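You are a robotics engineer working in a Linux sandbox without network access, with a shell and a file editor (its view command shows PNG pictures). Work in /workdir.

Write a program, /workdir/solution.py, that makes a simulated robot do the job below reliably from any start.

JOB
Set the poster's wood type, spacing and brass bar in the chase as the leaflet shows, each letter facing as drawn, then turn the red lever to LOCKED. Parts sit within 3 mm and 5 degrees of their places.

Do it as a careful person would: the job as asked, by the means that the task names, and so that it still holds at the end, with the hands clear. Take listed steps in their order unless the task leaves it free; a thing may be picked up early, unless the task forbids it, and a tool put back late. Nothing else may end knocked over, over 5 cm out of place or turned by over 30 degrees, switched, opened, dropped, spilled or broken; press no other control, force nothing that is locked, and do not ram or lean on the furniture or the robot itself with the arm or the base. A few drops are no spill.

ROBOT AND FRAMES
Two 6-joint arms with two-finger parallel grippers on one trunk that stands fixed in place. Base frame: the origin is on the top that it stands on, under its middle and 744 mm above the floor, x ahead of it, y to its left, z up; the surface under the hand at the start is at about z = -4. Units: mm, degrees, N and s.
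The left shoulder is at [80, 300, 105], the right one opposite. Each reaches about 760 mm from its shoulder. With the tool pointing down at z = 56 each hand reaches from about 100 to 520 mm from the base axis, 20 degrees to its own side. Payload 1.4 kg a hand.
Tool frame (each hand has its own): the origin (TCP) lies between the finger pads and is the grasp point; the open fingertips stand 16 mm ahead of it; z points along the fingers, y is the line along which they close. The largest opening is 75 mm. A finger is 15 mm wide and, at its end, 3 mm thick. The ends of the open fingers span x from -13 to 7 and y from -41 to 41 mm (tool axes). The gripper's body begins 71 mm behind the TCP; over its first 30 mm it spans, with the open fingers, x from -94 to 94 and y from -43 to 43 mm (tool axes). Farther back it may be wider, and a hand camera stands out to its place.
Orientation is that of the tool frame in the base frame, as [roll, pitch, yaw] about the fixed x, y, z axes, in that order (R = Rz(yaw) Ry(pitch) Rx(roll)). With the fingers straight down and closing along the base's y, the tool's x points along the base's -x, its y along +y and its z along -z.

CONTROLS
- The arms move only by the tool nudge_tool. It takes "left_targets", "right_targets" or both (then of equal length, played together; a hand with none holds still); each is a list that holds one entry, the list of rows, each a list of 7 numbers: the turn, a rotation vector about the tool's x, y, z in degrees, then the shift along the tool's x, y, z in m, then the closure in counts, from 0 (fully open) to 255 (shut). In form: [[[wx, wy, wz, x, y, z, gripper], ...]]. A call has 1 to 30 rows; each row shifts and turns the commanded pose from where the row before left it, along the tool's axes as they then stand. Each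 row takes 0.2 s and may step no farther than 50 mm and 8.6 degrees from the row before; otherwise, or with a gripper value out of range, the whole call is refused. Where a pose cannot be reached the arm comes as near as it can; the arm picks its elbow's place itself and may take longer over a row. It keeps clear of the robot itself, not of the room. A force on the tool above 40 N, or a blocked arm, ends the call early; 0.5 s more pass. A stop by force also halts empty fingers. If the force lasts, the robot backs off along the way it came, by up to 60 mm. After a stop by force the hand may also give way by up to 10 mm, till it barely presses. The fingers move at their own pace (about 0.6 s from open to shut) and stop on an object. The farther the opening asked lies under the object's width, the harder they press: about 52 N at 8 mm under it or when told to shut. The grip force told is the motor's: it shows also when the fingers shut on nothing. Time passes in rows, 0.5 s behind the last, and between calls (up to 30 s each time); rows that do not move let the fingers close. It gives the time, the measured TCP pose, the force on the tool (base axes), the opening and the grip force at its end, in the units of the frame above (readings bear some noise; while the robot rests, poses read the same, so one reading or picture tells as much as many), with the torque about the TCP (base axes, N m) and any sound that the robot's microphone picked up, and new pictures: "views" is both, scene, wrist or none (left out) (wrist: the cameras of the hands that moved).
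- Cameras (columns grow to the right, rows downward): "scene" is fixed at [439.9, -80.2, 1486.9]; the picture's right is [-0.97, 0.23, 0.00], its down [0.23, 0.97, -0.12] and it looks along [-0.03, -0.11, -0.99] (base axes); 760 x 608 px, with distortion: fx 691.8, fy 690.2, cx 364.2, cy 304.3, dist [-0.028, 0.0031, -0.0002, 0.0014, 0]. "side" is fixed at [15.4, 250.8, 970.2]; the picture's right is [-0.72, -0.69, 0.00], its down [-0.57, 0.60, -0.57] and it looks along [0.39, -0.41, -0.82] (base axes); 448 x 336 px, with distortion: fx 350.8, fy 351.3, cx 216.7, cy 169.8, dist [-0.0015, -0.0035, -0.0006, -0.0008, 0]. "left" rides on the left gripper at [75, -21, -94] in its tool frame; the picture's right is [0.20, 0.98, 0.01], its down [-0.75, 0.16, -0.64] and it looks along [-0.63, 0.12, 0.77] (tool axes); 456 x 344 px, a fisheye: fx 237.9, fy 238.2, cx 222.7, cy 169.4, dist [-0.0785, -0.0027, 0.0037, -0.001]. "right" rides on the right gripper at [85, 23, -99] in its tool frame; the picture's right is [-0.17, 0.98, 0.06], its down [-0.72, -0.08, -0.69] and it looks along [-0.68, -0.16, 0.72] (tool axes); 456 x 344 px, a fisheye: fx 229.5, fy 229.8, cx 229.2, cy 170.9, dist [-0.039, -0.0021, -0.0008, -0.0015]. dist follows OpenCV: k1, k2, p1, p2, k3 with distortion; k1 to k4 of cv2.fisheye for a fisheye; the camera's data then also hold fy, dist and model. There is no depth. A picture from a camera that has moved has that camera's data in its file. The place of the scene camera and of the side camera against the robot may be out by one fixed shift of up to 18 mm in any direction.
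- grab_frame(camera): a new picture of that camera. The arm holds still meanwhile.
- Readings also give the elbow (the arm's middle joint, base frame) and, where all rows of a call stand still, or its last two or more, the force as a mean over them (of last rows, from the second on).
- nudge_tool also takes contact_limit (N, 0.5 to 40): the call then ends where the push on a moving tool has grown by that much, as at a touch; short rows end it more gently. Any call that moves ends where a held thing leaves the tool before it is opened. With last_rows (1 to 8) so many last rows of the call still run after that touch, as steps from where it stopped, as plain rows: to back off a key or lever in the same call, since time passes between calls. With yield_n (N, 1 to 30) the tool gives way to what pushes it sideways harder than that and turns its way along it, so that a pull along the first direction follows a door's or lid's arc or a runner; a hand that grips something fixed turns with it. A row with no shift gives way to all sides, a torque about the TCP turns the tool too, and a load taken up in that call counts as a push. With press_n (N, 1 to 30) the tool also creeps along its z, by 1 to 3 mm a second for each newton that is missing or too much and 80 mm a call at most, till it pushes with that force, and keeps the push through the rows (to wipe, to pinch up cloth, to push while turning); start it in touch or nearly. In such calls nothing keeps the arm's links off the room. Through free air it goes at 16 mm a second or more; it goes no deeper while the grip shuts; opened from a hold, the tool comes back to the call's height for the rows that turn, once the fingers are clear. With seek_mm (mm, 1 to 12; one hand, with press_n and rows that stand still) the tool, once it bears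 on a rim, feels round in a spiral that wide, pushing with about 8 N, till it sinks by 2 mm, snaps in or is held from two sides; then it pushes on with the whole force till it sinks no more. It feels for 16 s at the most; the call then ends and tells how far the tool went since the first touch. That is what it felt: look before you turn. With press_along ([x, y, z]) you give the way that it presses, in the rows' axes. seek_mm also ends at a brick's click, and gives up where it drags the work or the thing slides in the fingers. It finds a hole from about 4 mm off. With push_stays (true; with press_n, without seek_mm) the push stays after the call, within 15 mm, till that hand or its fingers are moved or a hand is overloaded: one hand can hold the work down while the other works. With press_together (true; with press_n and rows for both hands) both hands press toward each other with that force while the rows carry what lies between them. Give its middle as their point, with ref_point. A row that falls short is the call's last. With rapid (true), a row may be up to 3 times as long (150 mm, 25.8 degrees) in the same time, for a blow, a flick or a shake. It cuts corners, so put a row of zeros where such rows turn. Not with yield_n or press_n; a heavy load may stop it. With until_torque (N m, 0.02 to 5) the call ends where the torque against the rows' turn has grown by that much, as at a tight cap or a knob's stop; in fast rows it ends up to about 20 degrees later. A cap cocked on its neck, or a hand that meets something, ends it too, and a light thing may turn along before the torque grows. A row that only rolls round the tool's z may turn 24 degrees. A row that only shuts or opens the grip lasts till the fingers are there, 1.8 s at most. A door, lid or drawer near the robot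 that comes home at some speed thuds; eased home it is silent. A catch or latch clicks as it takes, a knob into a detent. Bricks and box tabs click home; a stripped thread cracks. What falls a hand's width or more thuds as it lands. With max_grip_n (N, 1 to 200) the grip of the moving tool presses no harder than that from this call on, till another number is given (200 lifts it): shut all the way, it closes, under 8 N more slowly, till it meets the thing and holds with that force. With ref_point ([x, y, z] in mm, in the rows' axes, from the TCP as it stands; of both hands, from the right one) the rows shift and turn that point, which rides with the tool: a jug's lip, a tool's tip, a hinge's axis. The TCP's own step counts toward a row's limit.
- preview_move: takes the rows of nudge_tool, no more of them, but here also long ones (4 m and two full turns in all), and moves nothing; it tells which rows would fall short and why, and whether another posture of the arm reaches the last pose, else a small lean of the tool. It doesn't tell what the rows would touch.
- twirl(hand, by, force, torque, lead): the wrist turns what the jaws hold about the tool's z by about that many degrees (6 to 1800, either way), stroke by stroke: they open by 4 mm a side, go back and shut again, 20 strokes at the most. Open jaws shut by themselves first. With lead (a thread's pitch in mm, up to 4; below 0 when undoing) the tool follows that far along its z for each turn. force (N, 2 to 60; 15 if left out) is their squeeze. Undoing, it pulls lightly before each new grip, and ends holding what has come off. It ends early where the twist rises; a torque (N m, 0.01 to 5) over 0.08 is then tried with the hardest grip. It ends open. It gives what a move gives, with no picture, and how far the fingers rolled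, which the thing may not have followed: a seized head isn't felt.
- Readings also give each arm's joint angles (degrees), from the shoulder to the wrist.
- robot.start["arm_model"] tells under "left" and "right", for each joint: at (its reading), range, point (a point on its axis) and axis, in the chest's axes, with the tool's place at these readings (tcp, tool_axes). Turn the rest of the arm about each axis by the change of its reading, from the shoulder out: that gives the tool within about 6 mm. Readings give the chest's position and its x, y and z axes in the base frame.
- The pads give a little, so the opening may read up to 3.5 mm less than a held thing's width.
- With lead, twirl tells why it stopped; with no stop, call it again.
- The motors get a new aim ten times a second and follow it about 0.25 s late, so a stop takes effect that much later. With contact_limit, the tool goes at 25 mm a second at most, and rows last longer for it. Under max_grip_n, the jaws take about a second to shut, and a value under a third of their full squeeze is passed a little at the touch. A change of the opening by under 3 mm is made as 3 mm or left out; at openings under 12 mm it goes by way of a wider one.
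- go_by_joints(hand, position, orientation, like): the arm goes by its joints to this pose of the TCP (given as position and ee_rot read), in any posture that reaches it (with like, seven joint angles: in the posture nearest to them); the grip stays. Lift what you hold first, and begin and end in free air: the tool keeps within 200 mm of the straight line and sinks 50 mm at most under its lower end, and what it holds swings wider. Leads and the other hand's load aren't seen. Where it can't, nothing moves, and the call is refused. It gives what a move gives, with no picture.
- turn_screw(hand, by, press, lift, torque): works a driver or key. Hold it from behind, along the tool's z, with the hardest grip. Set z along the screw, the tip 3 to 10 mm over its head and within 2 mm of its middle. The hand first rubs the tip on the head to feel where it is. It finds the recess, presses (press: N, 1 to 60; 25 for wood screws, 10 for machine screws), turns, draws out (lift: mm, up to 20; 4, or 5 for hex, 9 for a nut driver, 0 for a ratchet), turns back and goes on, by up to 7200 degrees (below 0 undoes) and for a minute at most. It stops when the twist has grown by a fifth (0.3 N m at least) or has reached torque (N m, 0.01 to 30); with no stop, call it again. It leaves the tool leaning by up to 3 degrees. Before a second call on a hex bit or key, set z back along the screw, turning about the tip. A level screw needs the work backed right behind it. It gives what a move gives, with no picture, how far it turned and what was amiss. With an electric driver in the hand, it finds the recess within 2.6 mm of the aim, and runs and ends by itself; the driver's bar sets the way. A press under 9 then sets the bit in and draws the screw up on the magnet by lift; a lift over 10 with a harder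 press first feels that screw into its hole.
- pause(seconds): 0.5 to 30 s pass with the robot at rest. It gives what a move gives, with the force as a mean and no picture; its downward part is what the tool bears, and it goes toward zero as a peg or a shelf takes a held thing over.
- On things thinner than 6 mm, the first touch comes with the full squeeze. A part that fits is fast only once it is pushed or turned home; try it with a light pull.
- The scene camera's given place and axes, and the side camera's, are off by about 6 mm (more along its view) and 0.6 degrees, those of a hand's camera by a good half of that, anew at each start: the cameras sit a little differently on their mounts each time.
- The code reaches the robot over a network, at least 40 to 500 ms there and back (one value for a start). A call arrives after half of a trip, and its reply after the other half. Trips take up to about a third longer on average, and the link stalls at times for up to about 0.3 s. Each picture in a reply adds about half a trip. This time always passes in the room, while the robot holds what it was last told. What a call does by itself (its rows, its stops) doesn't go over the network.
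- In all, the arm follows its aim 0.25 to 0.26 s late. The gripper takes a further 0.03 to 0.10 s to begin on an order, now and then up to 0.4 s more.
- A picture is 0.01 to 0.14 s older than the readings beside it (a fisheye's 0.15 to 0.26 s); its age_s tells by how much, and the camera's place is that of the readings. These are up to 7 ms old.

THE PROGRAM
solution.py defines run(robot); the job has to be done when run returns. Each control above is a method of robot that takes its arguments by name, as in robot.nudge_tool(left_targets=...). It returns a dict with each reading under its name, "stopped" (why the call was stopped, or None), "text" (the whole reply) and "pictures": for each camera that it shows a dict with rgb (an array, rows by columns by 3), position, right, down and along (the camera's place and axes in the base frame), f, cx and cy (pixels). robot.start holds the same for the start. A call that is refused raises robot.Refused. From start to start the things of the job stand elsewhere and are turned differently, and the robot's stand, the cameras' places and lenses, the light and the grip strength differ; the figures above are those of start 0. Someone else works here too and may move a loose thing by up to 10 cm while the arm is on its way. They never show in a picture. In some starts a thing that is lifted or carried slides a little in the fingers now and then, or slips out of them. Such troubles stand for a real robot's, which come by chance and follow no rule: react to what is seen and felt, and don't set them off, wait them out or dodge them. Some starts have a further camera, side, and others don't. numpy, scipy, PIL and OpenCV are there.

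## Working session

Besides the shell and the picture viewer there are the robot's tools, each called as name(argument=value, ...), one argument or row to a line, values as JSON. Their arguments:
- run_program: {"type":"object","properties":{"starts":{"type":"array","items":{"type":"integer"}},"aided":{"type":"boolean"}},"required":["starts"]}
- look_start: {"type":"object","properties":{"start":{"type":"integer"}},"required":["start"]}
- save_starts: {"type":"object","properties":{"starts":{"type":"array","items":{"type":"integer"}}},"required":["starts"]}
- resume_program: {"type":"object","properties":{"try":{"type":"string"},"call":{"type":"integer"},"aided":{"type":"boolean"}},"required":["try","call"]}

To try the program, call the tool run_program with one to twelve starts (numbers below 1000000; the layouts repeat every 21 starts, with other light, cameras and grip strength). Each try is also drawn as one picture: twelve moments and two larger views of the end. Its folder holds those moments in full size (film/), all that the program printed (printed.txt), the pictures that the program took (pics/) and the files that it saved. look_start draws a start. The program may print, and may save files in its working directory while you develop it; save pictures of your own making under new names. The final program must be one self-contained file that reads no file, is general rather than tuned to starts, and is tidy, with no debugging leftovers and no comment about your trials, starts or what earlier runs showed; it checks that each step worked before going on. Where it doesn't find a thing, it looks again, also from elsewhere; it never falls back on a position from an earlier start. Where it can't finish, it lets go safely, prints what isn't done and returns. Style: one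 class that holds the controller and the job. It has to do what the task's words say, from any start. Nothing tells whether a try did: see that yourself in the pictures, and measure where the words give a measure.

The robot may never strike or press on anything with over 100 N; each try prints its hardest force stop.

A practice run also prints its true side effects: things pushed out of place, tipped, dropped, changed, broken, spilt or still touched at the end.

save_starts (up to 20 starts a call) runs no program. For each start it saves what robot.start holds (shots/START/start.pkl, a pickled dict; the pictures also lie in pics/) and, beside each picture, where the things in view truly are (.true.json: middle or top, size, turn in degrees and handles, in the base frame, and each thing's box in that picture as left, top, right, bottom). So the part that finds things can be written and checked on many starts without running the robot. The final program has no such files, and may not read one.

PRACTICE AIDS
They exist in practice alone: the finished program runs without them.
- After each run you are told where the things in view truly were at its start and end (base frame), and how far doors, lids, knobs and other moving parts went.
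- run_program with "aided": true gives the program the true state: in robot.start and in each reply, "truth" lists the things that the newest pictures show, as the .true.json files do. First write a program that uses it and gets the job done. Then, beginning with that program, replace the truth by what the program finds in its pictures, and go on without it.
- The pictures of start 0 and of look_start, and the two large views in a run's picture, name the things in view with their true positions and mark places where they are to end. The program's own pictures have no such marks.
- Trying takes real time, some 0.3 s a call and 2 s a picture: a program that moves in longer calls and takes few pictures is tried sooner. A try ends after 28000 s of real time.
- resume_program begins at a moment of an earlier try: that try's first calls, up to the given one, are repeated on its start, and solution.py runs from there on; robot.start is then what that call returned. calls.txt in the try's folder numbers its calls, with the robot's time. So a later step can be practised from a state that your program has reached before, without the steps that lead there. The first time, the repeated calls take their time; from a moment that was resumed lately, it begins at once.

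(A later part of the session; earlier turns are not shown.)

View /workdir/v/b.png

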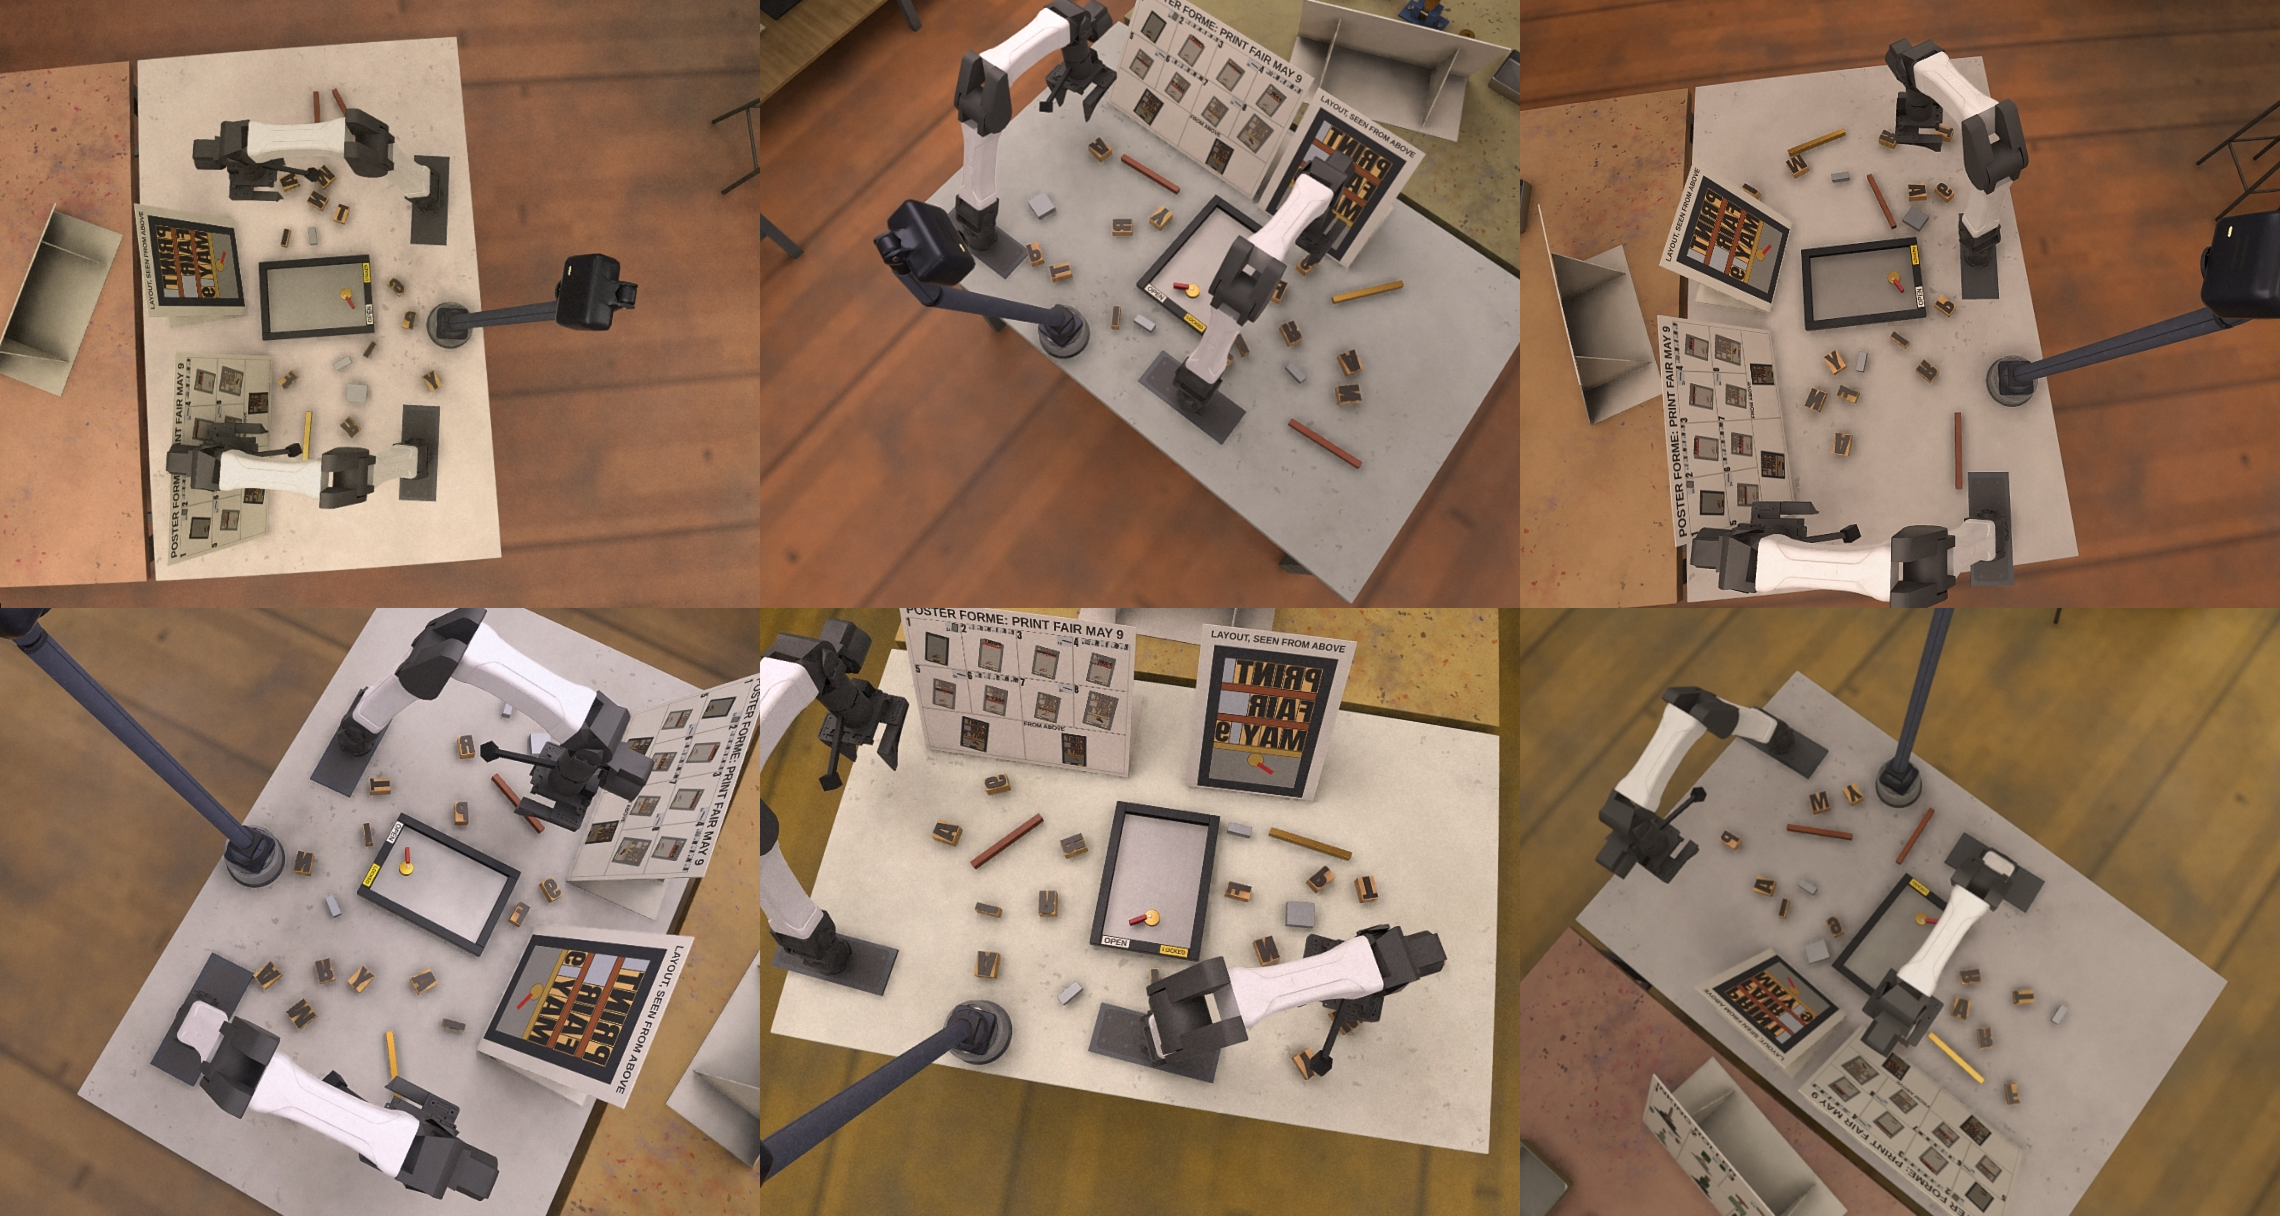

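```bash
cd /workdir; cat > solution.py <<'EOF'
import numpy as np, pickle
from scipy.spatial.transform import Rotation as Rot

def run(robot):
    st={'r':robot.start}
    log=[]
    def pose(h):
        r=st['r']
        return np.array(r[h+'_position'],float), Rot.from_euler('xyz',r[h+'_ee_rot'],degrees=True).as_matrix()
    def show(tag,r,h):
        print(tag,'t',r['t'],r[h+'_position'],r[h+'_ee_rot'],r[h+'_ft_force'],r[h+'_gripper_width'],r[h+'_joint angles'],r['stopped'])
        log.append((tag,r))
    def rows(h,rw,tag='',**k):
        r=robot.nudge_tool(**{h+'_targets':[rw]},**k); st['r']=r; show(tag,r,h); return r
    def go(h,p,R,g=0,**k):
        p0,R0=pose(h)
        p=np.array(p,float)
        w=Rot.from_matrix(R0.T@R).as_rotvec()
        n=int(max(np.linalg.norm(p-p0)/30,np.degrees(np.linalg.norm(w))/7))+1
        rw=[];Rc=R0
        for i in range(n):
            rw.append([*np.degrees(w/n),*(Rc.T@(p-p0)/n/1000),g])
            Rc=Rc@Rot.from_rotvec(w/n).as_matrix()
        rw=[[float(x) for x in r] for r in rw]
        return rows(h,rw,'go %s'%p,**k)
    def down(yaw=0,pitch=0):
        return Rot.from_euler('z',yaw,degrees=True).as_matrix()@Rot.from_euler('y',pitch,degrees=True).as_matrix()@np.diag([-1.,1,-1])
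    h='right'
    for i in range(3): r=rows(h,[[0,0,0,0,0,0,0]],'zero')
    print(r['text']); print(r.keys())
    for i in range(3): rows(h,[[0,0,0,0,0,-.01,0]],'up10')
    for i in range(6): rows(h,[[0,0,0,0,0,.001,0]],'dn1')
    for i in range(6): rows(h,[[0,0,0,0,0.001,0,0]],'y1')
    for i in range(6): rows(h,[[0,0,0,0,-0.001,0,0]],'y-1')
    for i in range(6): rows(h,[[0,0,0,-0.001,0,0,0]],'x1')
    r=go(h,[330,-230,150],down(),views='both')
    print(r['text'])
    for t in r['truth']: print(t)
    r=go(h,[330,-230,150],down(0,25),views='wrist')
    r=go(h,[330,-230,70],down(),views='wrist')
    for t in r['truth']: print(t)
    r=go(h,[380,-230,50],down(),255,views='wrist')
    r=go(h,[260,-230,70],down(),128,views='wrist')
    for t in r['truth']: print(t)
    r=go(h,[400,-290,150],down(0,-20),views='wrist')
    r=go(h,[440,-50,150],down(20,-20),views='wrist')
    r=go(h,[330,-330,150],down(),views='none')
    h='left'
    r=go(h,[440,200,150],down(0,-20),views='wrist')
    r=go(h,[450,100,150],down(0,-20),views='wrist')
    r=go(h,[450,0,150],down(0,-20),views='wrist')
    r=go(h,[480,0,220],down(0,-60),views='wrist')
    r=go(h,[480,100,220],down(0,-60),views='wrist')
    r=go(h,[480,200,220],down(0,-60),views='both')
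    r=robot.grab_frame(camera='side'); print(r.keys(), r['text'])
    print(robot.preview_move(left_targets=[[[0,0,0,0,0,0.6,0]]]))
    pickle.dump(log,open('log.pkl','wb'))
EOF
```

```text
(no output)
```

run_program(
  starts=[0],
  aided=true,
)

```text
start 0: the program ran to its end; ended at 52 s after 46 calls; force stops 0; side effects: none; picture: runs/002_start0/film.png
truly, at the start (base frame, mm): poster letter p middle [569.0, -585.0, 8.0], turned -178.0 degrees; poster letter r middle [349.0, 126.0, 8.0], turned -49.0 degrees; poster letter i middle [199.0, -48.0, 8.0], turned 46.0 degrees; poster letter n middle [587.0, -511.0, 8.0], turned -57.0 degrees; poster letter t middle [326.0, -387.0, 8.0], turned 172.0 degrees; narrow spacing block middle [466.0, 90.0, 4.0], turned 88.0 degrees; reglet strip middle [376.0, -614.0, 4.0], turned -130.0 degrees; poster letter f middle [301.0, 171.0, 8.0], turned 124.0 degrees; poster letter a middle [303.0, -45.0, 8.0], turned -178.0 degrees; poster letter i middle [141.0, -281.0, 8.0], turned -63.0 degrees; poster letter r middle [128.0, -483.0, 8.0], turned 111.0 degrees; wide spacing block middle [126.0, -18.0, 4.0], turned 0.0 degrees; reglet strip middle [380.0, -496.0, 4.0], turned 178.0 degrees; poster letter m middle [264.0, -391.0, 8.0], turned -76.0 degrees; poster letter a middle [220.0, -712.0, 8.0], turned 159.0 degrees; poster letter y middle [222.0, 56.0, 8.0], turned -136.0 degrees
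truly, at the end (base frame, mm): poster letter p middle [569.0, -585.0, 8.0], turned -178.0 degrees; poster letter r middle [349.0, 126.0, 8.0], turned -49.0 degrees; poster letter i middle [199.0, -48.0, 8.0], turned 46.0 degrees; poster letter n middle [587.0, -511.0, 8.0], turned -57.0 degrees; poster letter t middle [326.0, -387.0, 8.0], turned 172.0 degrees; narrow spacing block middle [466.0, 90.0, 4.0], turned 88.0 degrees; reglet strip middle [376.0, -614.0, 4.0], turned -130.0 degrees; poster letter f middle [301.0, 171.0, 8.0], turned 124.0 degrees; poster letter a middle [303.0, -45.0, 8.0], turned -178.0 degrees; poster letter i middle [141.0, -281.0, 8.0], turned -63.0 degrees; poster letter r middle [128.0, -483.0, 8.0], turned 111.0 degrees; wide spacing block middle [126.0, -18.0, 4.0], turned 0.0 degrees; reglet strip middle [380.0, -496.0, 4.0], turned 178.0 degrees; poster letter m middle [264.0, -391.0, 8.0], turned -76.0 degrees; poster letter a middle [220.0, -712.0, 8.0], turned 159.0 degrees; poster letter y middle [222.0, 56.0, 8.0], turned -136.0 degrees
no clear posture reaches the last pose from here)', 'left hand would fall short': 'row 1 (row 1: the arm is stretched; short by 275.0 mm and 0.0 degrees; no clear posture reaches the last pose from here)', 'truth': [{'name': 'poster letter p', 'centre': [569.0, -585.0, 8.0], 'size': [29.0, 46.0, 25.0], 'yaw': -178.0, 'tilt': 0, 'foot_top_z': [-4.0, 21.0]}, {'name': 'poster letter r', 'centre': [349.0, 126.0, 8.0], 'size': [32.0, 46.0, 25.0], 'yaw': -49.0, 'tilt': 0, 'foot_top_z': [-4.0, 21.0]}, {'name': 'poster letter i', 'centre': [199.0, -48.0, 8.0], 'size': [16.0, 46.0, 25.0], 'yaw': 46.0, 'tilt': 0, 'foot_top_z': [-4.0, 21.0]}, {'name': 'poster letter n', 'centre': [587.0, -511.0, 8.0], 'size':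 [36.0, 46.0, 25.0], 'yaw': -57.0, 'tilt': 0, 'foot_top_z': [-4.0, 21.0]}, {'name': 'poster letter t', 'centre': [326.0, -387.0, 8.0], 'size': [31.0, 46.0, 25.0], 'yaw': 172.0, 'tilt': 0, 'foot_top_z': [-4.0, 21.0]}, {'name': 'narrow spacing block', 'centre': [466.0, 90.0, 4.0], 'size': [19.0, 46.0, 16.0], 'yaw': 88.0, 'tilt': 0, 'foot_top_z': [-4.0, 12.0]}, {'name': 'reglet strip', 'centre': [376.0, -614.0, 4.0], 'size': [163.0, 14.0, 16.0], 'yaw': -130.0, 'tilt': 0, 'foot_top_z': [-4.0, 12.0]}, {'name': 'poster letter f', 'centre': [301.0, 171.0, 8.0], 'size': [26.0, 46.0, 25.0], 'yaw': 124.0, 'tilt': 0, 'foot_top_z': [-4.0, 21.0]}, {'name': 'poster letter a', 'centre': [303.0, -45.0, 8.0], 'size': [37.0, 46.0, 25.0], 'yaw': -178.0, 'tilt': 0, 'foot_top_z': [-4.0, 21.0]}, {'name': 'poster letter i', 'centre': [141.0, -281.0, 8.0], 'size': [16.0, 46.0, 25.0], 'yaw': -63.0, 'tilt': 0, 'foot_top_z': [-4.0, 21.0]}, {'name': 'poster letter r', 'centre': [128.0, -483.0, 8.0], 'size': [32.0, 46.0, 25.0], 'yaw': 111.0, 'tilt': 0, 'foot_top_z': [-4.0, 21.0]}, {'name': 'wide spacing block', 'centre': [126.0, -18.0, 4.0], 'size': [51.0, 46.0, 16.0], 'yaw': 0.0, 'tilt': 0, 'foot_top_z': [-4.0, 12.0]}, {'name': 'reglet strip', 'centre': [380.0, -496.0, 4.0], 'size': [163.0, 14.0, 16.0], 'yaw': 178.0, 'tilt': 0, 'foot_top_z': [-4.0, 12.0]}, {'name': 'poster letter m', 'centre': [264.0, -391.0, 8.0], 'size': [45.0, 46.0, 25.0], 'yaw': -76.0, 'tilt': 0, 'foot_top_z': [-4.0, 21.0]}, {'name': 'poster letter a', 'centre': [220.0, -712.0, 8.0], 'size': [37.0, 46.0, 25.0], 'yaw': 159.0, 'tilt': 0, 'foot_top_z': [-4.0, 21.0]}, {'name': 'poster letter y', 'centre': [222.0, 56.0, 8.0], 'size': [34.0, 46.0, 25.0], 'yaw': -136.0, 'tilt': 0, 'foot_top_z': [-4.0, 21.0]}], 'pictures': {}}
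```

```bash
cd /workdir; ls runs/002_start0 runs/002_start0/pics; grep -v "^{'name'" runs/002_start0/printed.txt | cut -c1-330; grep "^{'name'" runs/002_start0/printed.txt | cut -d, -f1 | sort | uniq -c; head -5 runs/002_start0/calls.txt
```

```text
runs/002_start0:
calls.txt
film
film.png
log.pkl
pics
printed.txt
solution.py

runs/002_start0/pics:
000_left.json
000_left.png
000_right.json
000_right.png
000_scene.json
000_scene.png
000_side.json
000_side.png
036_right.json
036_right.png
036_scene.json
036_scene.png
037_right.json
037_right.png
038_right.json
038_right.png
039_right.json
039_right.png
040_right.json
040_right.png
042_right.json
042_right.png
043_right.json
043_right.png
046_left.json
046_left.png
047_left.json
047_left.png
048_left.json
048_left.png
049_left.json
049_left.png
051_left.json
051_left.png
052_left.json
052_left.png
052_scene.json
052_scene.png
053_side.json
053_side.png
zero t 0.8 [160.6, -540.3, 124.4] [-179.7, -0.5, -180.0] [-0.1, -0.9, 0.0] 74.9 [-58.6, 1.8, 0.0, 103.0, 75.2, 90.6, -58.6] None
zero t 1.7 [160.6, -540.3, 124.4] [-179.7, -0.5, -180.0] [0.1, 0.5, 0.4] 74.9 [-58.6, 1.8, 0.0, 103.0, 75.2, 90.6, -58.6] None
zero t 2.6 [160.6, -540.3, 124.4] [-179.7, -0.5, -180.0] [0.4, -0.3, -0.4] 74.9 [-58.6, 1.8, 0.0, 103.0, 75.2, 90.6, -58.6] None
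t: 2.6
left_position: [396.1, 295.4, 121.5]
left_ee_rot: [-179.6, -0.5, -180.0]
left_ft_force: [0.0, -0.1, -0.6]
left_mean force: [0.08, 0.1, -0.09]
left_moment: [0.01, 0.0, -0.02]
left_gripper_width: 74.9
left_grip_force: 0.0
left_joint angles: [0.5, 24.8, 0.0, 75.2, 80.6, 89.6, 0.6]
left_elbow: [191.0, 298.9, 345.0]
right_position: [160.6, -540.3, 124.4]
right_ee_rot: [-179.7, -0.5, -180.0]
right_ft_force: [0.4, -0.3, -0.4]
right_mean force: [0.07, 0.1, -0.24]
right_moment: [-0.04, 0.01, 0.02]
right_gripper_width: 74.9
right_grip_force: 0.1
right_joint angles: [-58.6, 1.8, 0.0, 103.0, 75.2, 90.6, -58.6]
right_elbow: [75.0, -323.8, 368.8]
right joints allow a turn about the tool's z of: [190.0, -60.0]
chest position: [0.1, 0.0, 104.9]
chest axes: [[1.0, 0.0, 0.0], [0.0, 1.0, 0.0], [0.0, 0.0, 1.0]]
dict_keys(['stopped', 'text', 't', 'left_position', 'left_ee_rot', 'left_ft_force', 'left_mean force', 'left_moment', 'left_gripper_width', 'left_grip_force', 'left_joint angles', 'left_elbow', 'right_position', 'right_ee_rot', 'right_ft_force', 'right_mean force', 'right_moment', 'right_gripper_width', 'right_grip_force', 'righ
up10 t 3.4 [159.7, -539.3, 131.6] [-180.0, -0.7, -180.0] [-1.3, 2.6, -1.8] 74.9 [-58.7, 1.8, 0.0, 101.4, 77.1, 90.6, -58.7] None
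up10 t 4.3 [159.9, -539.3, 141.5] [-179.9, -0.7, -180.0] [-0.6, 2.0, -2.5] 74.9 [-58.6, 1.8, 0.0, 99.1, 79.3, 90.6, -58.6] None
up10 t 5.1 [159.5, -539.0, 152.4] [-179.8, -0.6, 180.0] [0.0, 3.6, -2.2] 74.9 [-58.6, 1.9, 0.0, 96.6, 81.7, 90.6, -58.6] None
dn1 t 6.0 [159.7, -539.2, 152.4] [-179.8, -0.6, 180.0] [-0.6, 1.7, -1.9] 74.9 [-58.6, 1.8, 0.0, 96.6, 81.6, 90.6, -58.6] None
dn1 t 6.9 [160.0, -539.1, 152.4] [-179.7, -0.6, 180.0] [-0.2, 0.8, -0.9] 74.9 [-58.5, 1.8, 0.0, 96.6, 81.6, 90.6, -58.6] None
dn1 t 7.8 [160.5, -539.4, 152.1] [-179.7, -0.5, -179.9] [-0.4, -0.2, 0.2] 74.9 [-58.5, 1.8, 0.0, 96.7, 81.5, 90.6, -58.6] None
dn1 t 8.7 [161.3, -539.5, 152.0] [-179.6, -0.5, -179.9] [1.3, -0.7, 0.6] 74.9 [-58.4, 1.8, 0.0, 96.7, 81.4, 90.6, -58.6] None
dn1 t 9.6 [160.8, -539.7, 152.0] [-179.6, -0.5, -179.9] [-0.4, -0.4, 1.1] 74.9 [-58.5, 1.8, 0.0, 96.7, 81.4, 90.6, -58.6] None
dn1 t 10.4 [161.1, -540.0, 150.4] [-179.5, -0.4, -179.9] [0.2, -0.5, 1.3] 74.9 [-58.5, 1.8, 0.0, 97.0, 81.0, 90.6, -58.6] None
y1 t 11.3 [160.4, -539.2, 149.6] [-179.7, -0.6, -179.9] [0.2, -0.8, 1.8] 74.9 [-58.5, 1.8, 0.0, 97.3, 81.0, 90.6, -58.6] None
y1 t 12.2 [160.7, -539.0, 149.6] [-179.8, -0.6, -179.8] [0.8, -0.1, 0.2] 74.9 [-58.4, 1.8, 0.0, 97.3, 81.0, 90.6, -58.6] None
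y1 t 13.2 [160.8, -538.3, 148.9] [-179.9, -0.7, -179.9] [0.7, -0.9, 0.9] 74.9 [-58.3, 1.8, 0.0, 97.5, 81.0, 90.6, -58.4] None
y1 t 14.1 [160.8, -537.8, 148.7] [180.0, -0.7, -179.9] [0.3, -1.7, 0.9] 74.9 [-58.3, 1.8, 0.0, 97.5, 81.1, 90.6, -58.4] None
y1 t 14.9 [160.7, -537.2, 148.2] [180.0, -0.7, -179.9] [-0.2, -1.3, 1.5] 74.9 [-58.3, 1.7, 0.0, 97.7, 81.0, 90.6, -58.3] None
y1 t 15.8 [160.6, -536.5, 148.5] [180.0, -0.7, -179.9] [0.8, -2.7, 1.5] 74.9 [-58.2, 1.5, 0.0, 97.9, 81.0, 90.6, -58.3] None
y-1 t 16.6 [160.5, -536.4, 148.4] [180.0, -0.7, -179.9] [0.2, -3.0, 0.7] 74.9 [-58.2, 1.5, 0.0, 97.9, 81.0, 90.6, -58.3] None
y-1 t 17.5 [160.6, -536.8, 148.3] [180.0, -0.7, -179.9] [-0.4, -0.9, -0.1] 74.9 [-58.3, 1.6, 0.0, 97.9, 80.9, 90.6, -58.3] None
y-1 t 18.4 [160.7, -537.0, 148.3] [-179.9, -0.7, -179.9] [-0.1, -0.7, 0.2] 74.9 [-58.3, 1.6, 0.0, 97.9, 80.9, 90.6, -58.3] None
y-1 t 19.3 [160.3, -537.2, 148.2] [-179.9, -0.7, -180.0] [-0.6, 0.2, -0.5] 74.9 [-58.3, 1.6, 0.0, 97.8, 80.9, 90.6, -58.3] None
y-1 t 20.1 [159.8, -537.4, 148.3] [-180.0, -0.7, 179.9] [0.0, -0.1, -0.2] 74.9 [-58.4, 1.6, 0.0, 97.8, 80.9, 90.6, -58.3] None
y-1 t 21.0 [159.2, -537.6, 148.2] [-180.0, -0.7, 179.9] [-1.0, 1.7, -0.4] 74.9 [-58.5, 1.6, 0.0, 97.8, 80.9, 90.6, -58.4] None
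x1 t 21.9 [160.3, -537.7, 148.7] [-179.9, -0.6, 180.0] [-0.1, 1.9, -1.6] 74.9 [-58.4, 1.6, 0.0, 97.7, 80.9, 90.6, -58.4] None
x1 t 22.8 [161.5, -538.1, 148.9] [-179.8, -0.6, -179.9] [-1.1, 1.7, -2.1] 74.9 [-58.2, 1.8, 0.0, 97.5, 80.9, 90.6, -58.3] None
x1 t 23.6 [161.6, -538.2, 149.0] [-179.8, -0.6, -179.9] [-1.0, 1.6, -0.6] 74.9 [-58.2, 1.8, 0.0, 97.5, 80.9, 90.6, -58.3] None
x1 t 24.5 [162.7, -538.2, 148.6] [-179.8, -0.6, -179.9] [-1.2, 1.2, -0.5] 74.9 [-58.0, 1.9, 0.0, 97.4, 80.9, 90.6, -58.1] None
x1 t 25.3 [162.7, -538.2, 148.6] [-179.8, -0.6, -179.9] [-1.3, 2.2, -0.8] 74.9 [-58.0, 1.9, 0.0, 97.4, 80.9, 90.6, -58.1] None
x1 t 26.2 [164.5, -538.2, 148.3] [-179.9, -0.7, -179.9] [-1.4, 1.5, -1.5] 74.9 [-57.7, 2.2, 0.0, 97.2, 80.9, 90.6, -57.8] None
go [ 330. -230.  150.] t 29.3 [333.0, -231.9, 149.2] [179.6, 0.4, 179.9] [-0.8, -0.2, -1.8] 74.9 [12.0, 11.2, 0.0, 86.7, 81.6, 89.7, 12.1] None
t: 29.3
left_position: [396.1, 295.6, 121.5]
left_ee_rot: [-179.6, -0.5, -179.9]
left_ft_force: [-0.5, -1.0, -0.1]
left_moment: [0.01, -0.02, 0.02]
left_gripper_width: 74.9
left_grip_force: 0.0
left_joint angles: [0.5, 24.8, 0.0, 75.2, 80.6, 89.6, 0.6]
left_elbow: [191.0, 298.9, 345.0]
right_position: [333.0, -231.9, 149.2]
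right_ee_rot: [179.6, 0.4, 179.9]
right_ft_force: [-0.8, -0.2, -1.8]
right_moment: [0.04, -0.06, 0.04]
right_gripper_width: 74.9
right_grip_force: 0.1
right_joint angles: [12.0, 11.2, 0.0, 86.7, 81.6, 89.7, 12.1]
right_elbow: [130.0, -285.1, 363.9]
right joints allow a turn about the tool's z of: [110.0, -140.0]
chest position: [0.1, 0.0, 104.9]
chest axes: [[1.0, 0.0, 0.0], [0.0, 1.0, 0.0], [0.0, 0.0, 1.0]]
go [ 330. -230.  150.] t 30.5 [332.9, -231.5, 147.9] [-179.5, -5.3, 179.8] [-3.0, -0.5, -1.0] 74.9 [11.9, 16.5, 0.0, 81.6, 87.2, 89.4, 12.0] None
go [ 330. -230.   70.] t 31.9 [330.8, -229.2, 70.0] [179.7, -1.0, 179.8] [1.5, -0.1, 1.1] 74.9 [12.4, 13.1, 0.0, 102.7, 65.1, 89.5, 12.6] None
go [ 380. -230.   50.] t 33.1 [373.7, -229.0, 52.9] [179.8, 0.3, -179.8] [-4.2, -0.4, -1.3] 0.0 [11.2, 21.6, 0.0, 95.2, 62.8, 89.9, 11.0] None
go [ 260. -230.   70.] t 34.7 [265.8, -230.8, 67.0] [179.8, 0.0, -179.7] [3.4, 1.1, 0.7] 37.0 [15.4, -1.2, 0.0, 119.1, 62.0, 89.9, 15.2] None
go [ 400. -290.  150.] t 36.7 [392.6, -289.4, 148.3] [-179.5, 19.7, 179.7] [-3.4, 0.6, -2.4] 74.9 [2.2, 4.9, 0.0, 94.0, 61.5, 91.4, 2.3] None
go [440. -50. 150.] t 39.2 [443.6, -51.2, 156.7] [179.9, 20.9, -160.0] [-4.0, -2.2, -2.3] 74.9 [33.5, 35.5, 0.0, 50.5, 73.6, 94.6, 12.6] None
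go [ 330. -330.  150.] t 42.2 [336.8, -328.9, 147.1] [-179.6, -0.3, -179.9] [1.8, 0.3, 0.6] 74.9 [-4.9, 11.4, 0.0, 87.0, 81.9, 90.4, -5.1] None
go [440. 200. 150.] t 43.6 [439.9, 199.8, 146.8] [179.9, 19.0, 179.6] [3.2, -0.4, 1.6] 74.9 [15.3, 19.3, 0.0, 76.6, 65.7, 94.9, 14.1] None
go [450. 100. 150.] t 45.2 [450.0, 100.5, 155.5] [-179.4, 21.0, -179.8] [-4.4, 2.6, -3.0] 74.9 [28.1, 30.2, 0.0, 59.0, 71.9, 99.3, 26.6] None
go [450.   0. 150.] t 46.8 [450.9, 18.4, 151.2] [-179.5, 20.7, -179.9] [-2.8, 3.5, -1.8] 74.9 [36.9, 50.0, 0.0, 25.8, 87.1, 101.9, 35.1] None
go [480.   0. 220.] t 48.7 [481.4, -2.4, 210.3] [179.3, 58.8, 179.6] [2.9, -3.4, 1.4] 74.9 [45.2, 22.8, 0.0, 73.2, 34.9, 127.7, 27.5] None
go [480. 100. 220.] t 50.3 [478.3, 99.4, 222.3] [179.0, 60.2, 179.5] [2.1, -2.8, 1.8] 74.9 [34.4, 5.7, 0.0, 94.0, 25.3, 119.9, 18.7] None
go [480. 200. 220.] t 51.8 [480.0, 199.0, 220.6] [-179.8, 60.0, -179.7] [2.3, -1.2, 2.1] 74.9 [18.8, -4.4, 0.0, 105.5, 20.3, 106.3, 9.8] None
dict_keys(['stopped', 'text', 'taken', 'truth', 'pictures']) taken
{'stopped': None, 'text': 'left hand would fall short: row 1 (row 1: the arm is stretched; short by 275.0 mm and 0.0 degrees; no clear posture reaches the last pose from here)', 'left hand would fall short': 'row 1 (row 1: the arm is stretched; short by 275.0 mm and 0.0 degrees; no clear posture reaches the last pose from here)'
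      3 {'name': 'narrow spacing block'
      6 {'name': 'poster letter a'
      3 {'name': 'poster letter f'
      6 {'name': 'poster letter i'
      3 {'name': 'poster letter m'
      3 {'name': 'poster letter n'
      3 {'name': 'poster letter p'
      6 {'name': 'poster letter r'
      3 {'name': 'poster letter t'
      3 {'name': 'poster letter y'
      6 {'name': 'reglet strip'
      3 {'name': 'wide spacing block'
1 0.8 s nudge_tool
2 1.7 s nudge_tool
3 2.6 s nudge_tool
4 3.4 s nudge_tool
5 4.3 s nudge_tool
```

View /workdir/runs/002_start0/film.png

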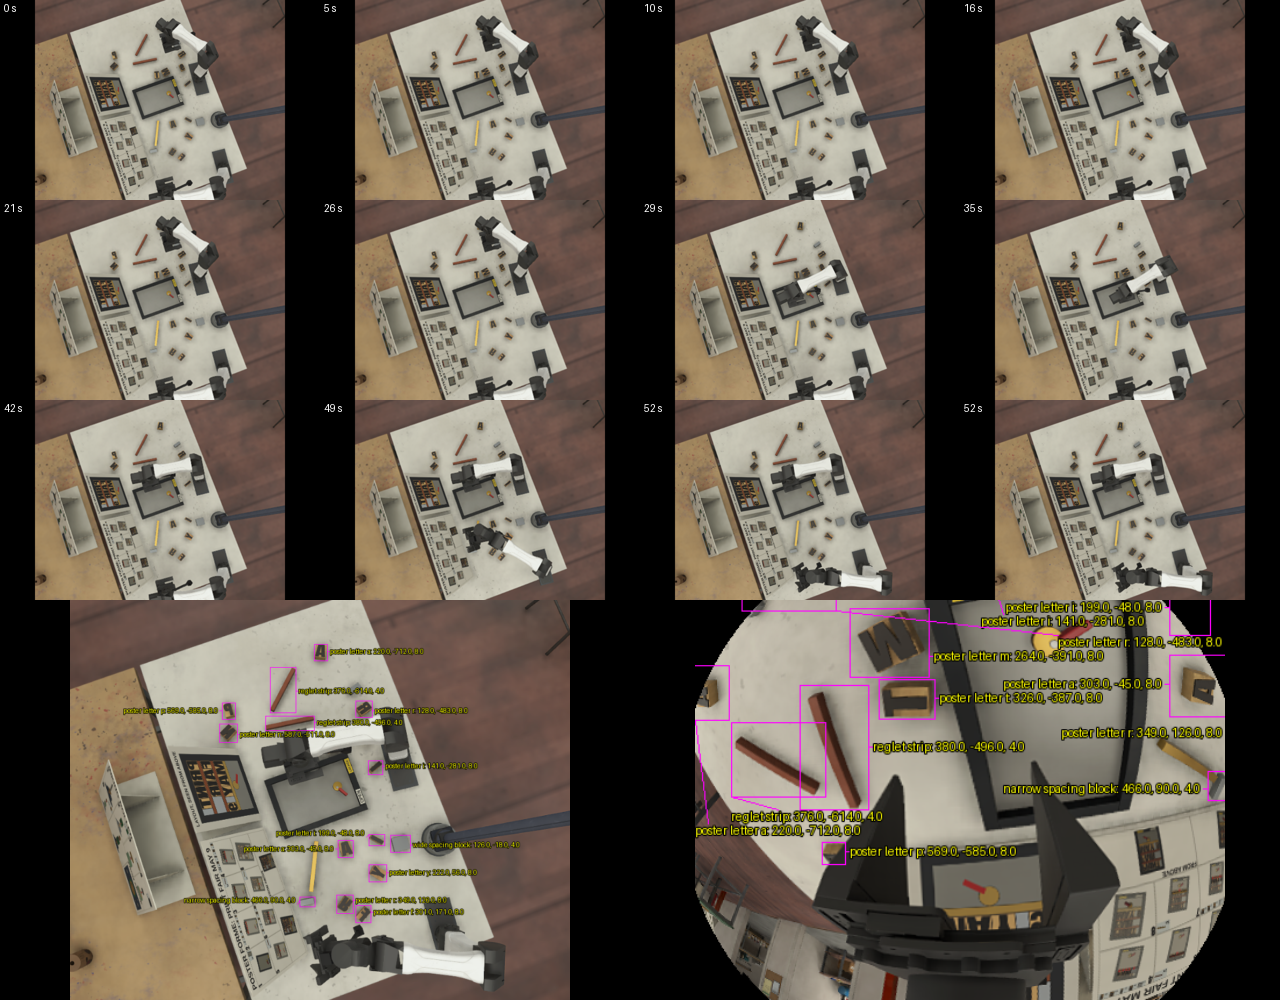

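```bash
cd /workdir; cat > mont.py <<'EOF'
import sys
from PIL import Image, ImageDraw
def mont(files,out,cols=3,scale=1.0,rot=0):
    ims=[Image.open(f).convert('RGB').rotate(rot,expand=True) for f in files]
    ims=[i.resize((int(i.width*scale),int(i.height*scale)),Image.BICUBIC) for i in ims]
    w=max(i.width for i in ims);h=max(i.height for i in ims)
    W=Image.new('RGB',(w*cols,h*((len(ims)+cols-1)//cols)))
    for k,(i,f) in enumerate(zip(ims,files)):
        ImageDraw.Draw(i).text((2,2),f.split('/')[-1][:-4],fill=(255,255,0))
        W.paste(i,((k%cols)*w,(k//cols)*h))
    W.save(out)
if __name__=='__main__':
    mont(sys.argv[5:],sys.argv[1],int(sys.argv[2]),float(sys.argv[3]),int(sys.argv[4]))
EOF
P=runs/002_start0/pics; python3 mont.py v/a.png 2 1.6 180 $P/036_right.png $P/038_right.png $P/039_right.png $P/040_right.png; python3 mont.py v/b.png 2 2 180  $P/047_left.png $P/049_left.png $P/051_left.png $P/052_left.png
```

```text
(no output)
```

View /workdir/v/a.png

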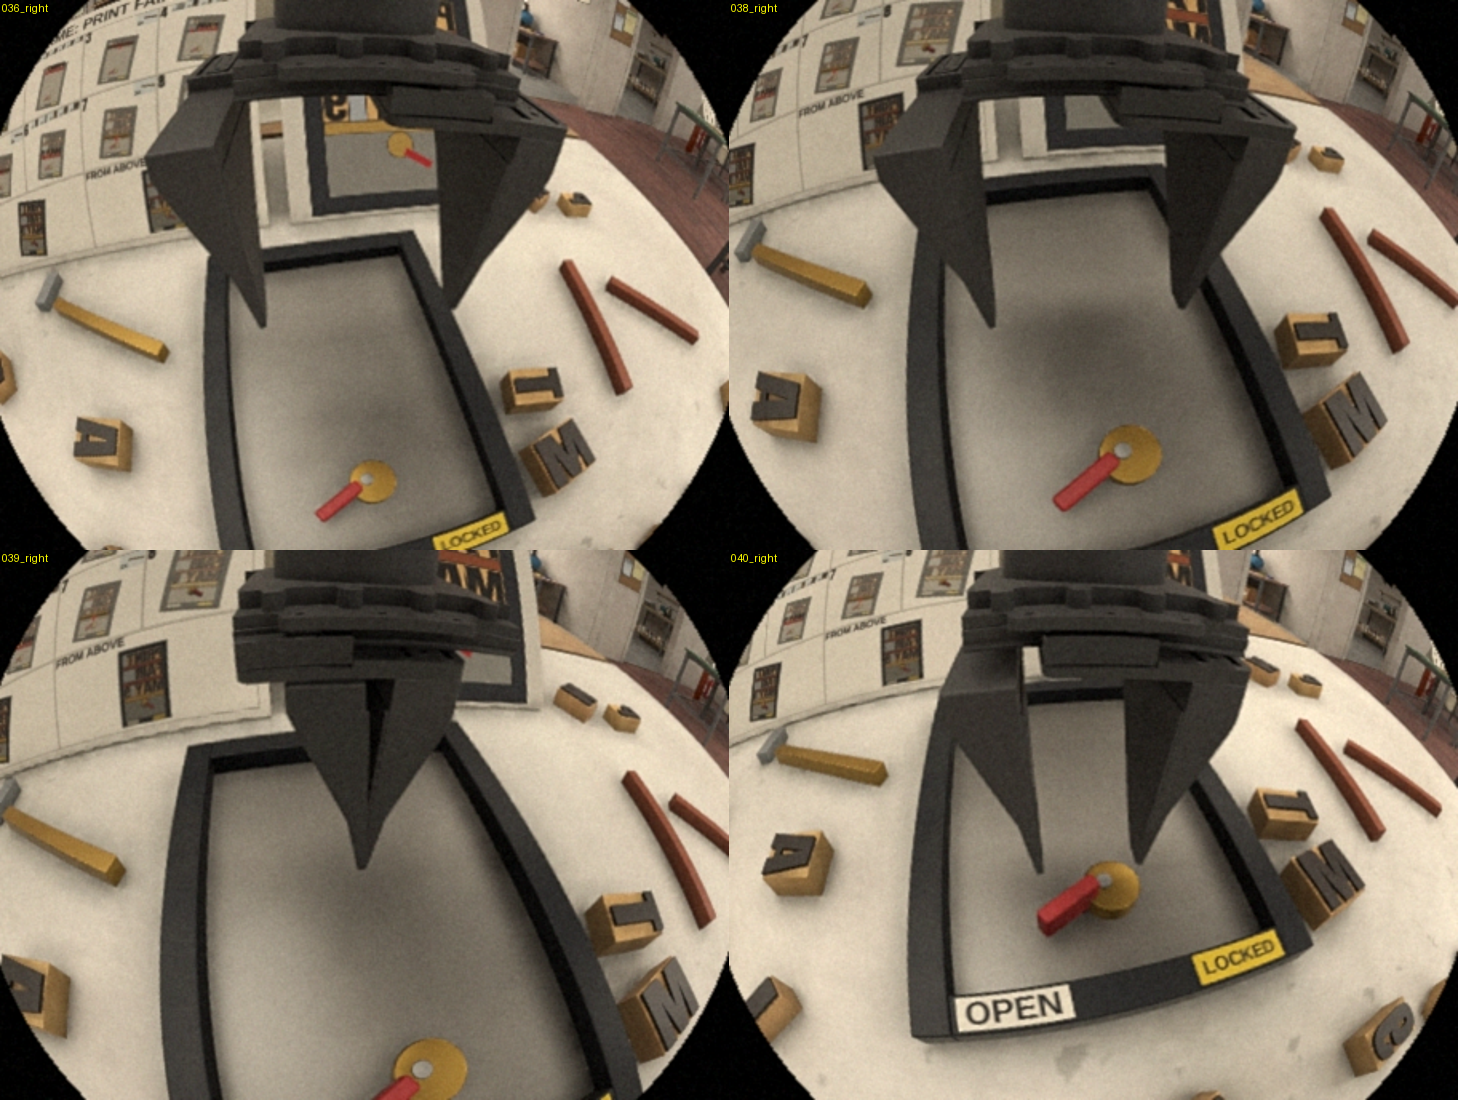

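View /workdir/v/b.png

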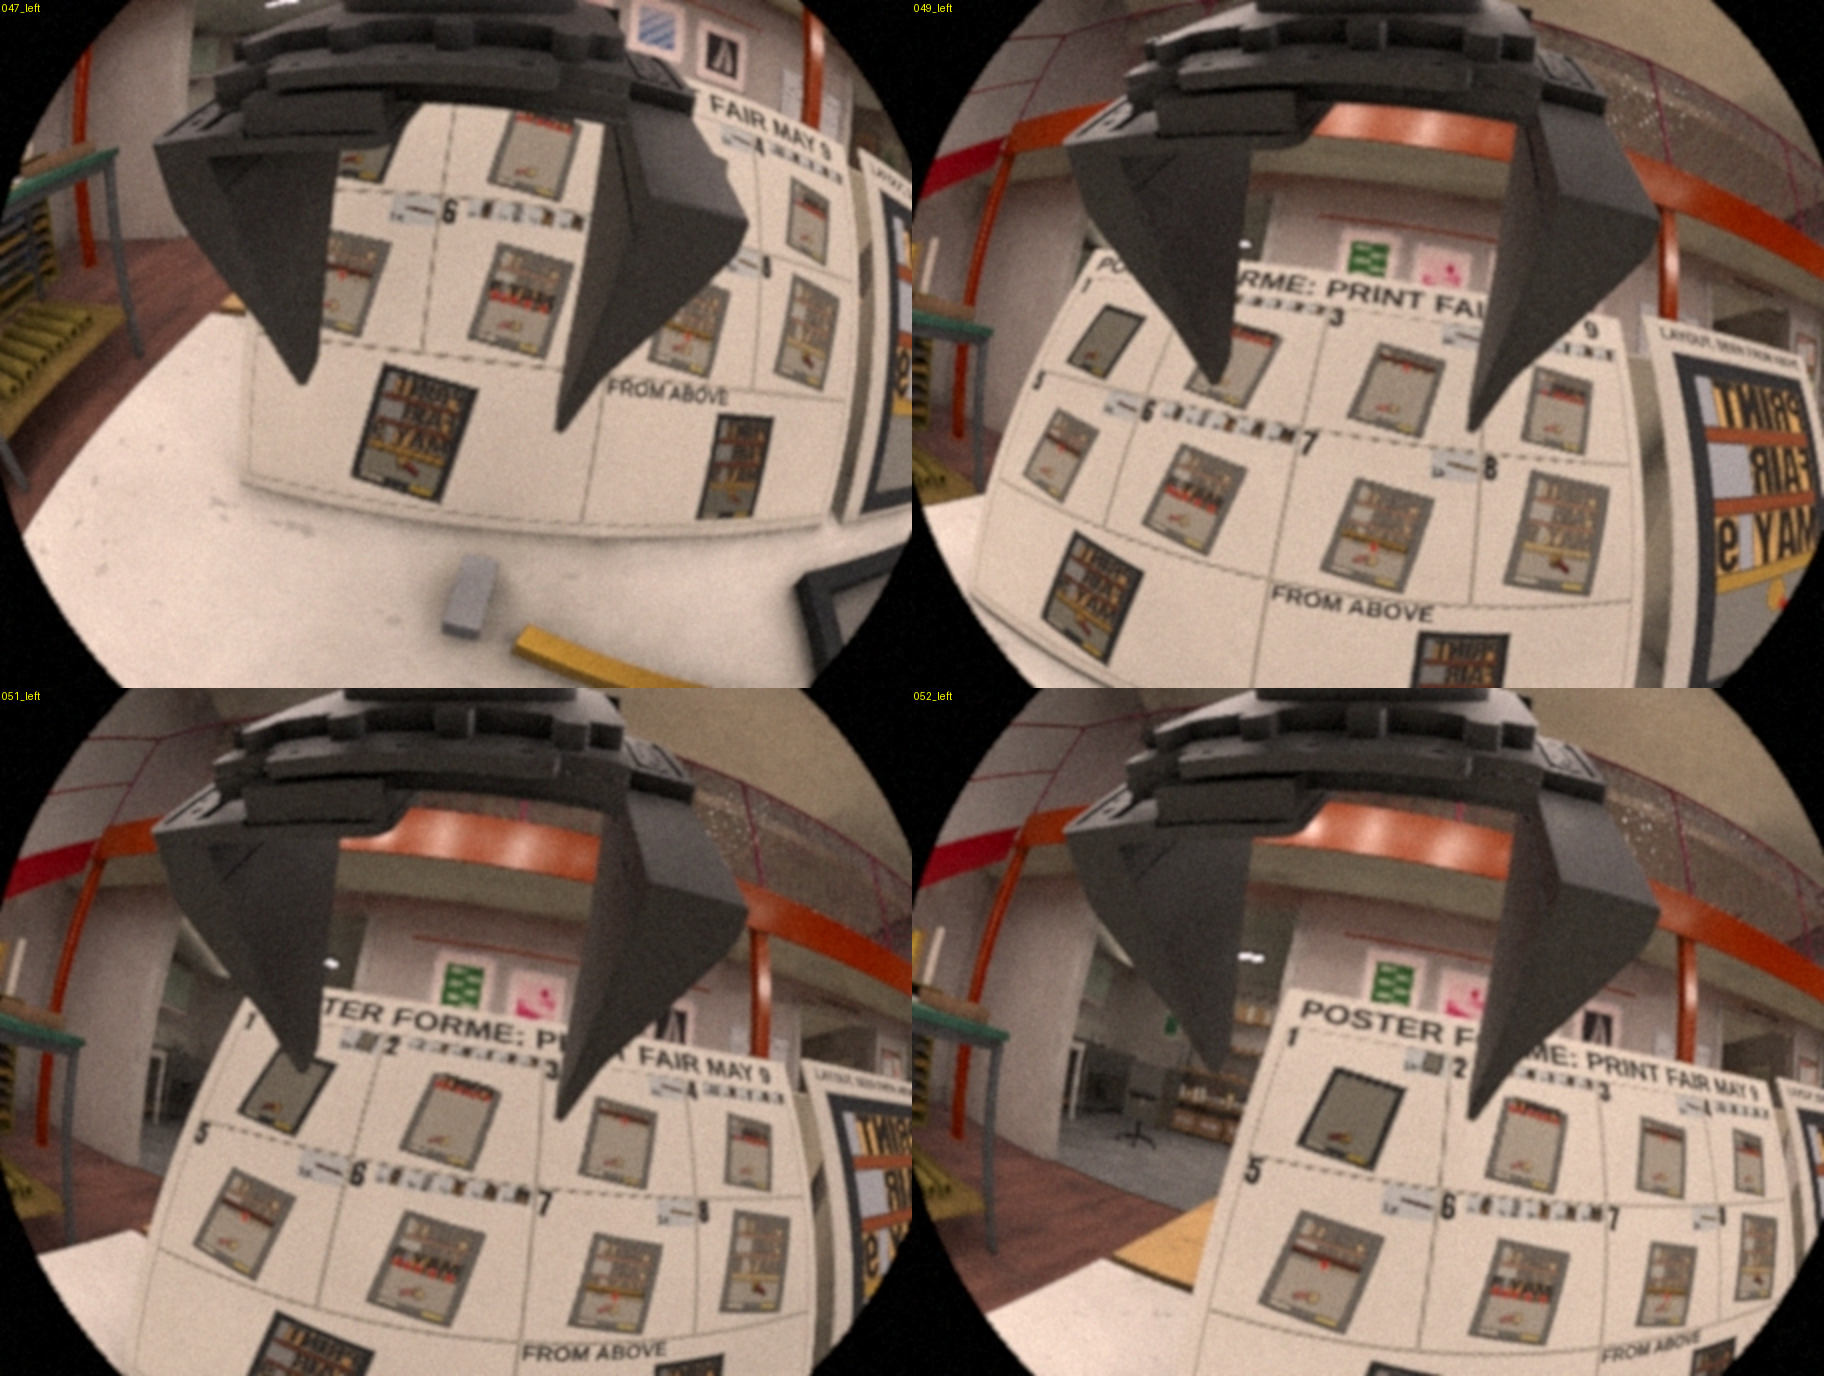

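save_starts(
  starts=[21,22,23,24,25,26,27,28,29,30,31,42,43,44,45,46,47,48,49,50],
)

```text
shots/21: start.pkl, pics/000_scene.true.json, pics/000_right.true.json, pics/000_left.true.json, pics/000_side.true.json
shots/22: start.pkl, pics/000_scene.true.json, pics/000_right.true.json, pics/000_left.true.json, pics/000_side.true.json
shots/23: start.pkl, pics/000_scene.true.json, pics/000_right.true.json, pics/000_left.true.json, pics/000_side.true.json
shots/24: start.pkl, pics/000_scene.true.json, pics/000_right.true.json, pics/000_left.true.json, pics/000_side.true.json
shots/25: start.pkl, pics/000_scene.true.json, pics/000_right.true.json, pics/000_left.true.json, pics/000_side.true.json
shots/26: start.pkl, pics/000_scene.true.json, pics/000_right.true.json, pics/000_left.true.json, pics/000_side.true.json
shots/27: start.pkl, pics/000_scene.true.json, pics/000_right.true.json, pics/000_left.true.json, pics/000_side.true.json
shots/28: start.pkl, pics/000_scene.true.json, pics/000_right.true.json, pics/000_left.true.json, pics/000_side.true.json
shots/29: start.pkl, pics/000_scene.true.json, pics/000_right.true.json, pics/000_left.true.json, pics/000_side.true.json
shots/30: start.pkl, pics/000_scene.true.json, pics/000_right.true.json, pics/000_left.true.json, pics/000_side.true.json
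shots/31: start.pkl, pics/000_scene.true.json, pics/000_right.true.json, pics/000_left.true.json, pics/000_side.true.json
shots/42: start.pkl, pics/000_scene.true.json, pics/000_right.true.json, pics/000_left.true.json, pics/000_side.true.json
shots/43: start.pkl, pics/000_scene.true.json, pics/000_right.true.json, pics/000_left.true.json, pics/000_side.true.json
shots/44: start.pkl, pics/000_scene.true.json, pics/000_right.true.json, pics/000_left.true.json, pics/000_side.true.json
shots/45: start.pkl, pics/000_scene.true.json, pics/000_right.true.json, pics/000_left.true.json, pics/000_side.true.json
shots/46: start.pkl, pics/000_scene.true.json, pics/000_right.true.json, pics/000_left.true.json, pics/000_side.true.json
shots/47: start.pkl, pics/000_scene.true.json, pics/000_right.true.json, pics/000_left.true.json, pics/000_side.true.json
shots/48: start.pkl, pics/000_scene.true.json, pics/000_right.true.json, pics/000_left.true.json, pics/000_side.true.json
shots/49: start.pkl, pics/000_scene.true.json, pics/000_right.true.json, pics/000_left.true.json, pics/000_side.true.json
shots/50: start.pkl, pics/000_scene.true.json, pics/000_right.true.json, pics/000_left.true.json, pics/000_side.true.json
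```

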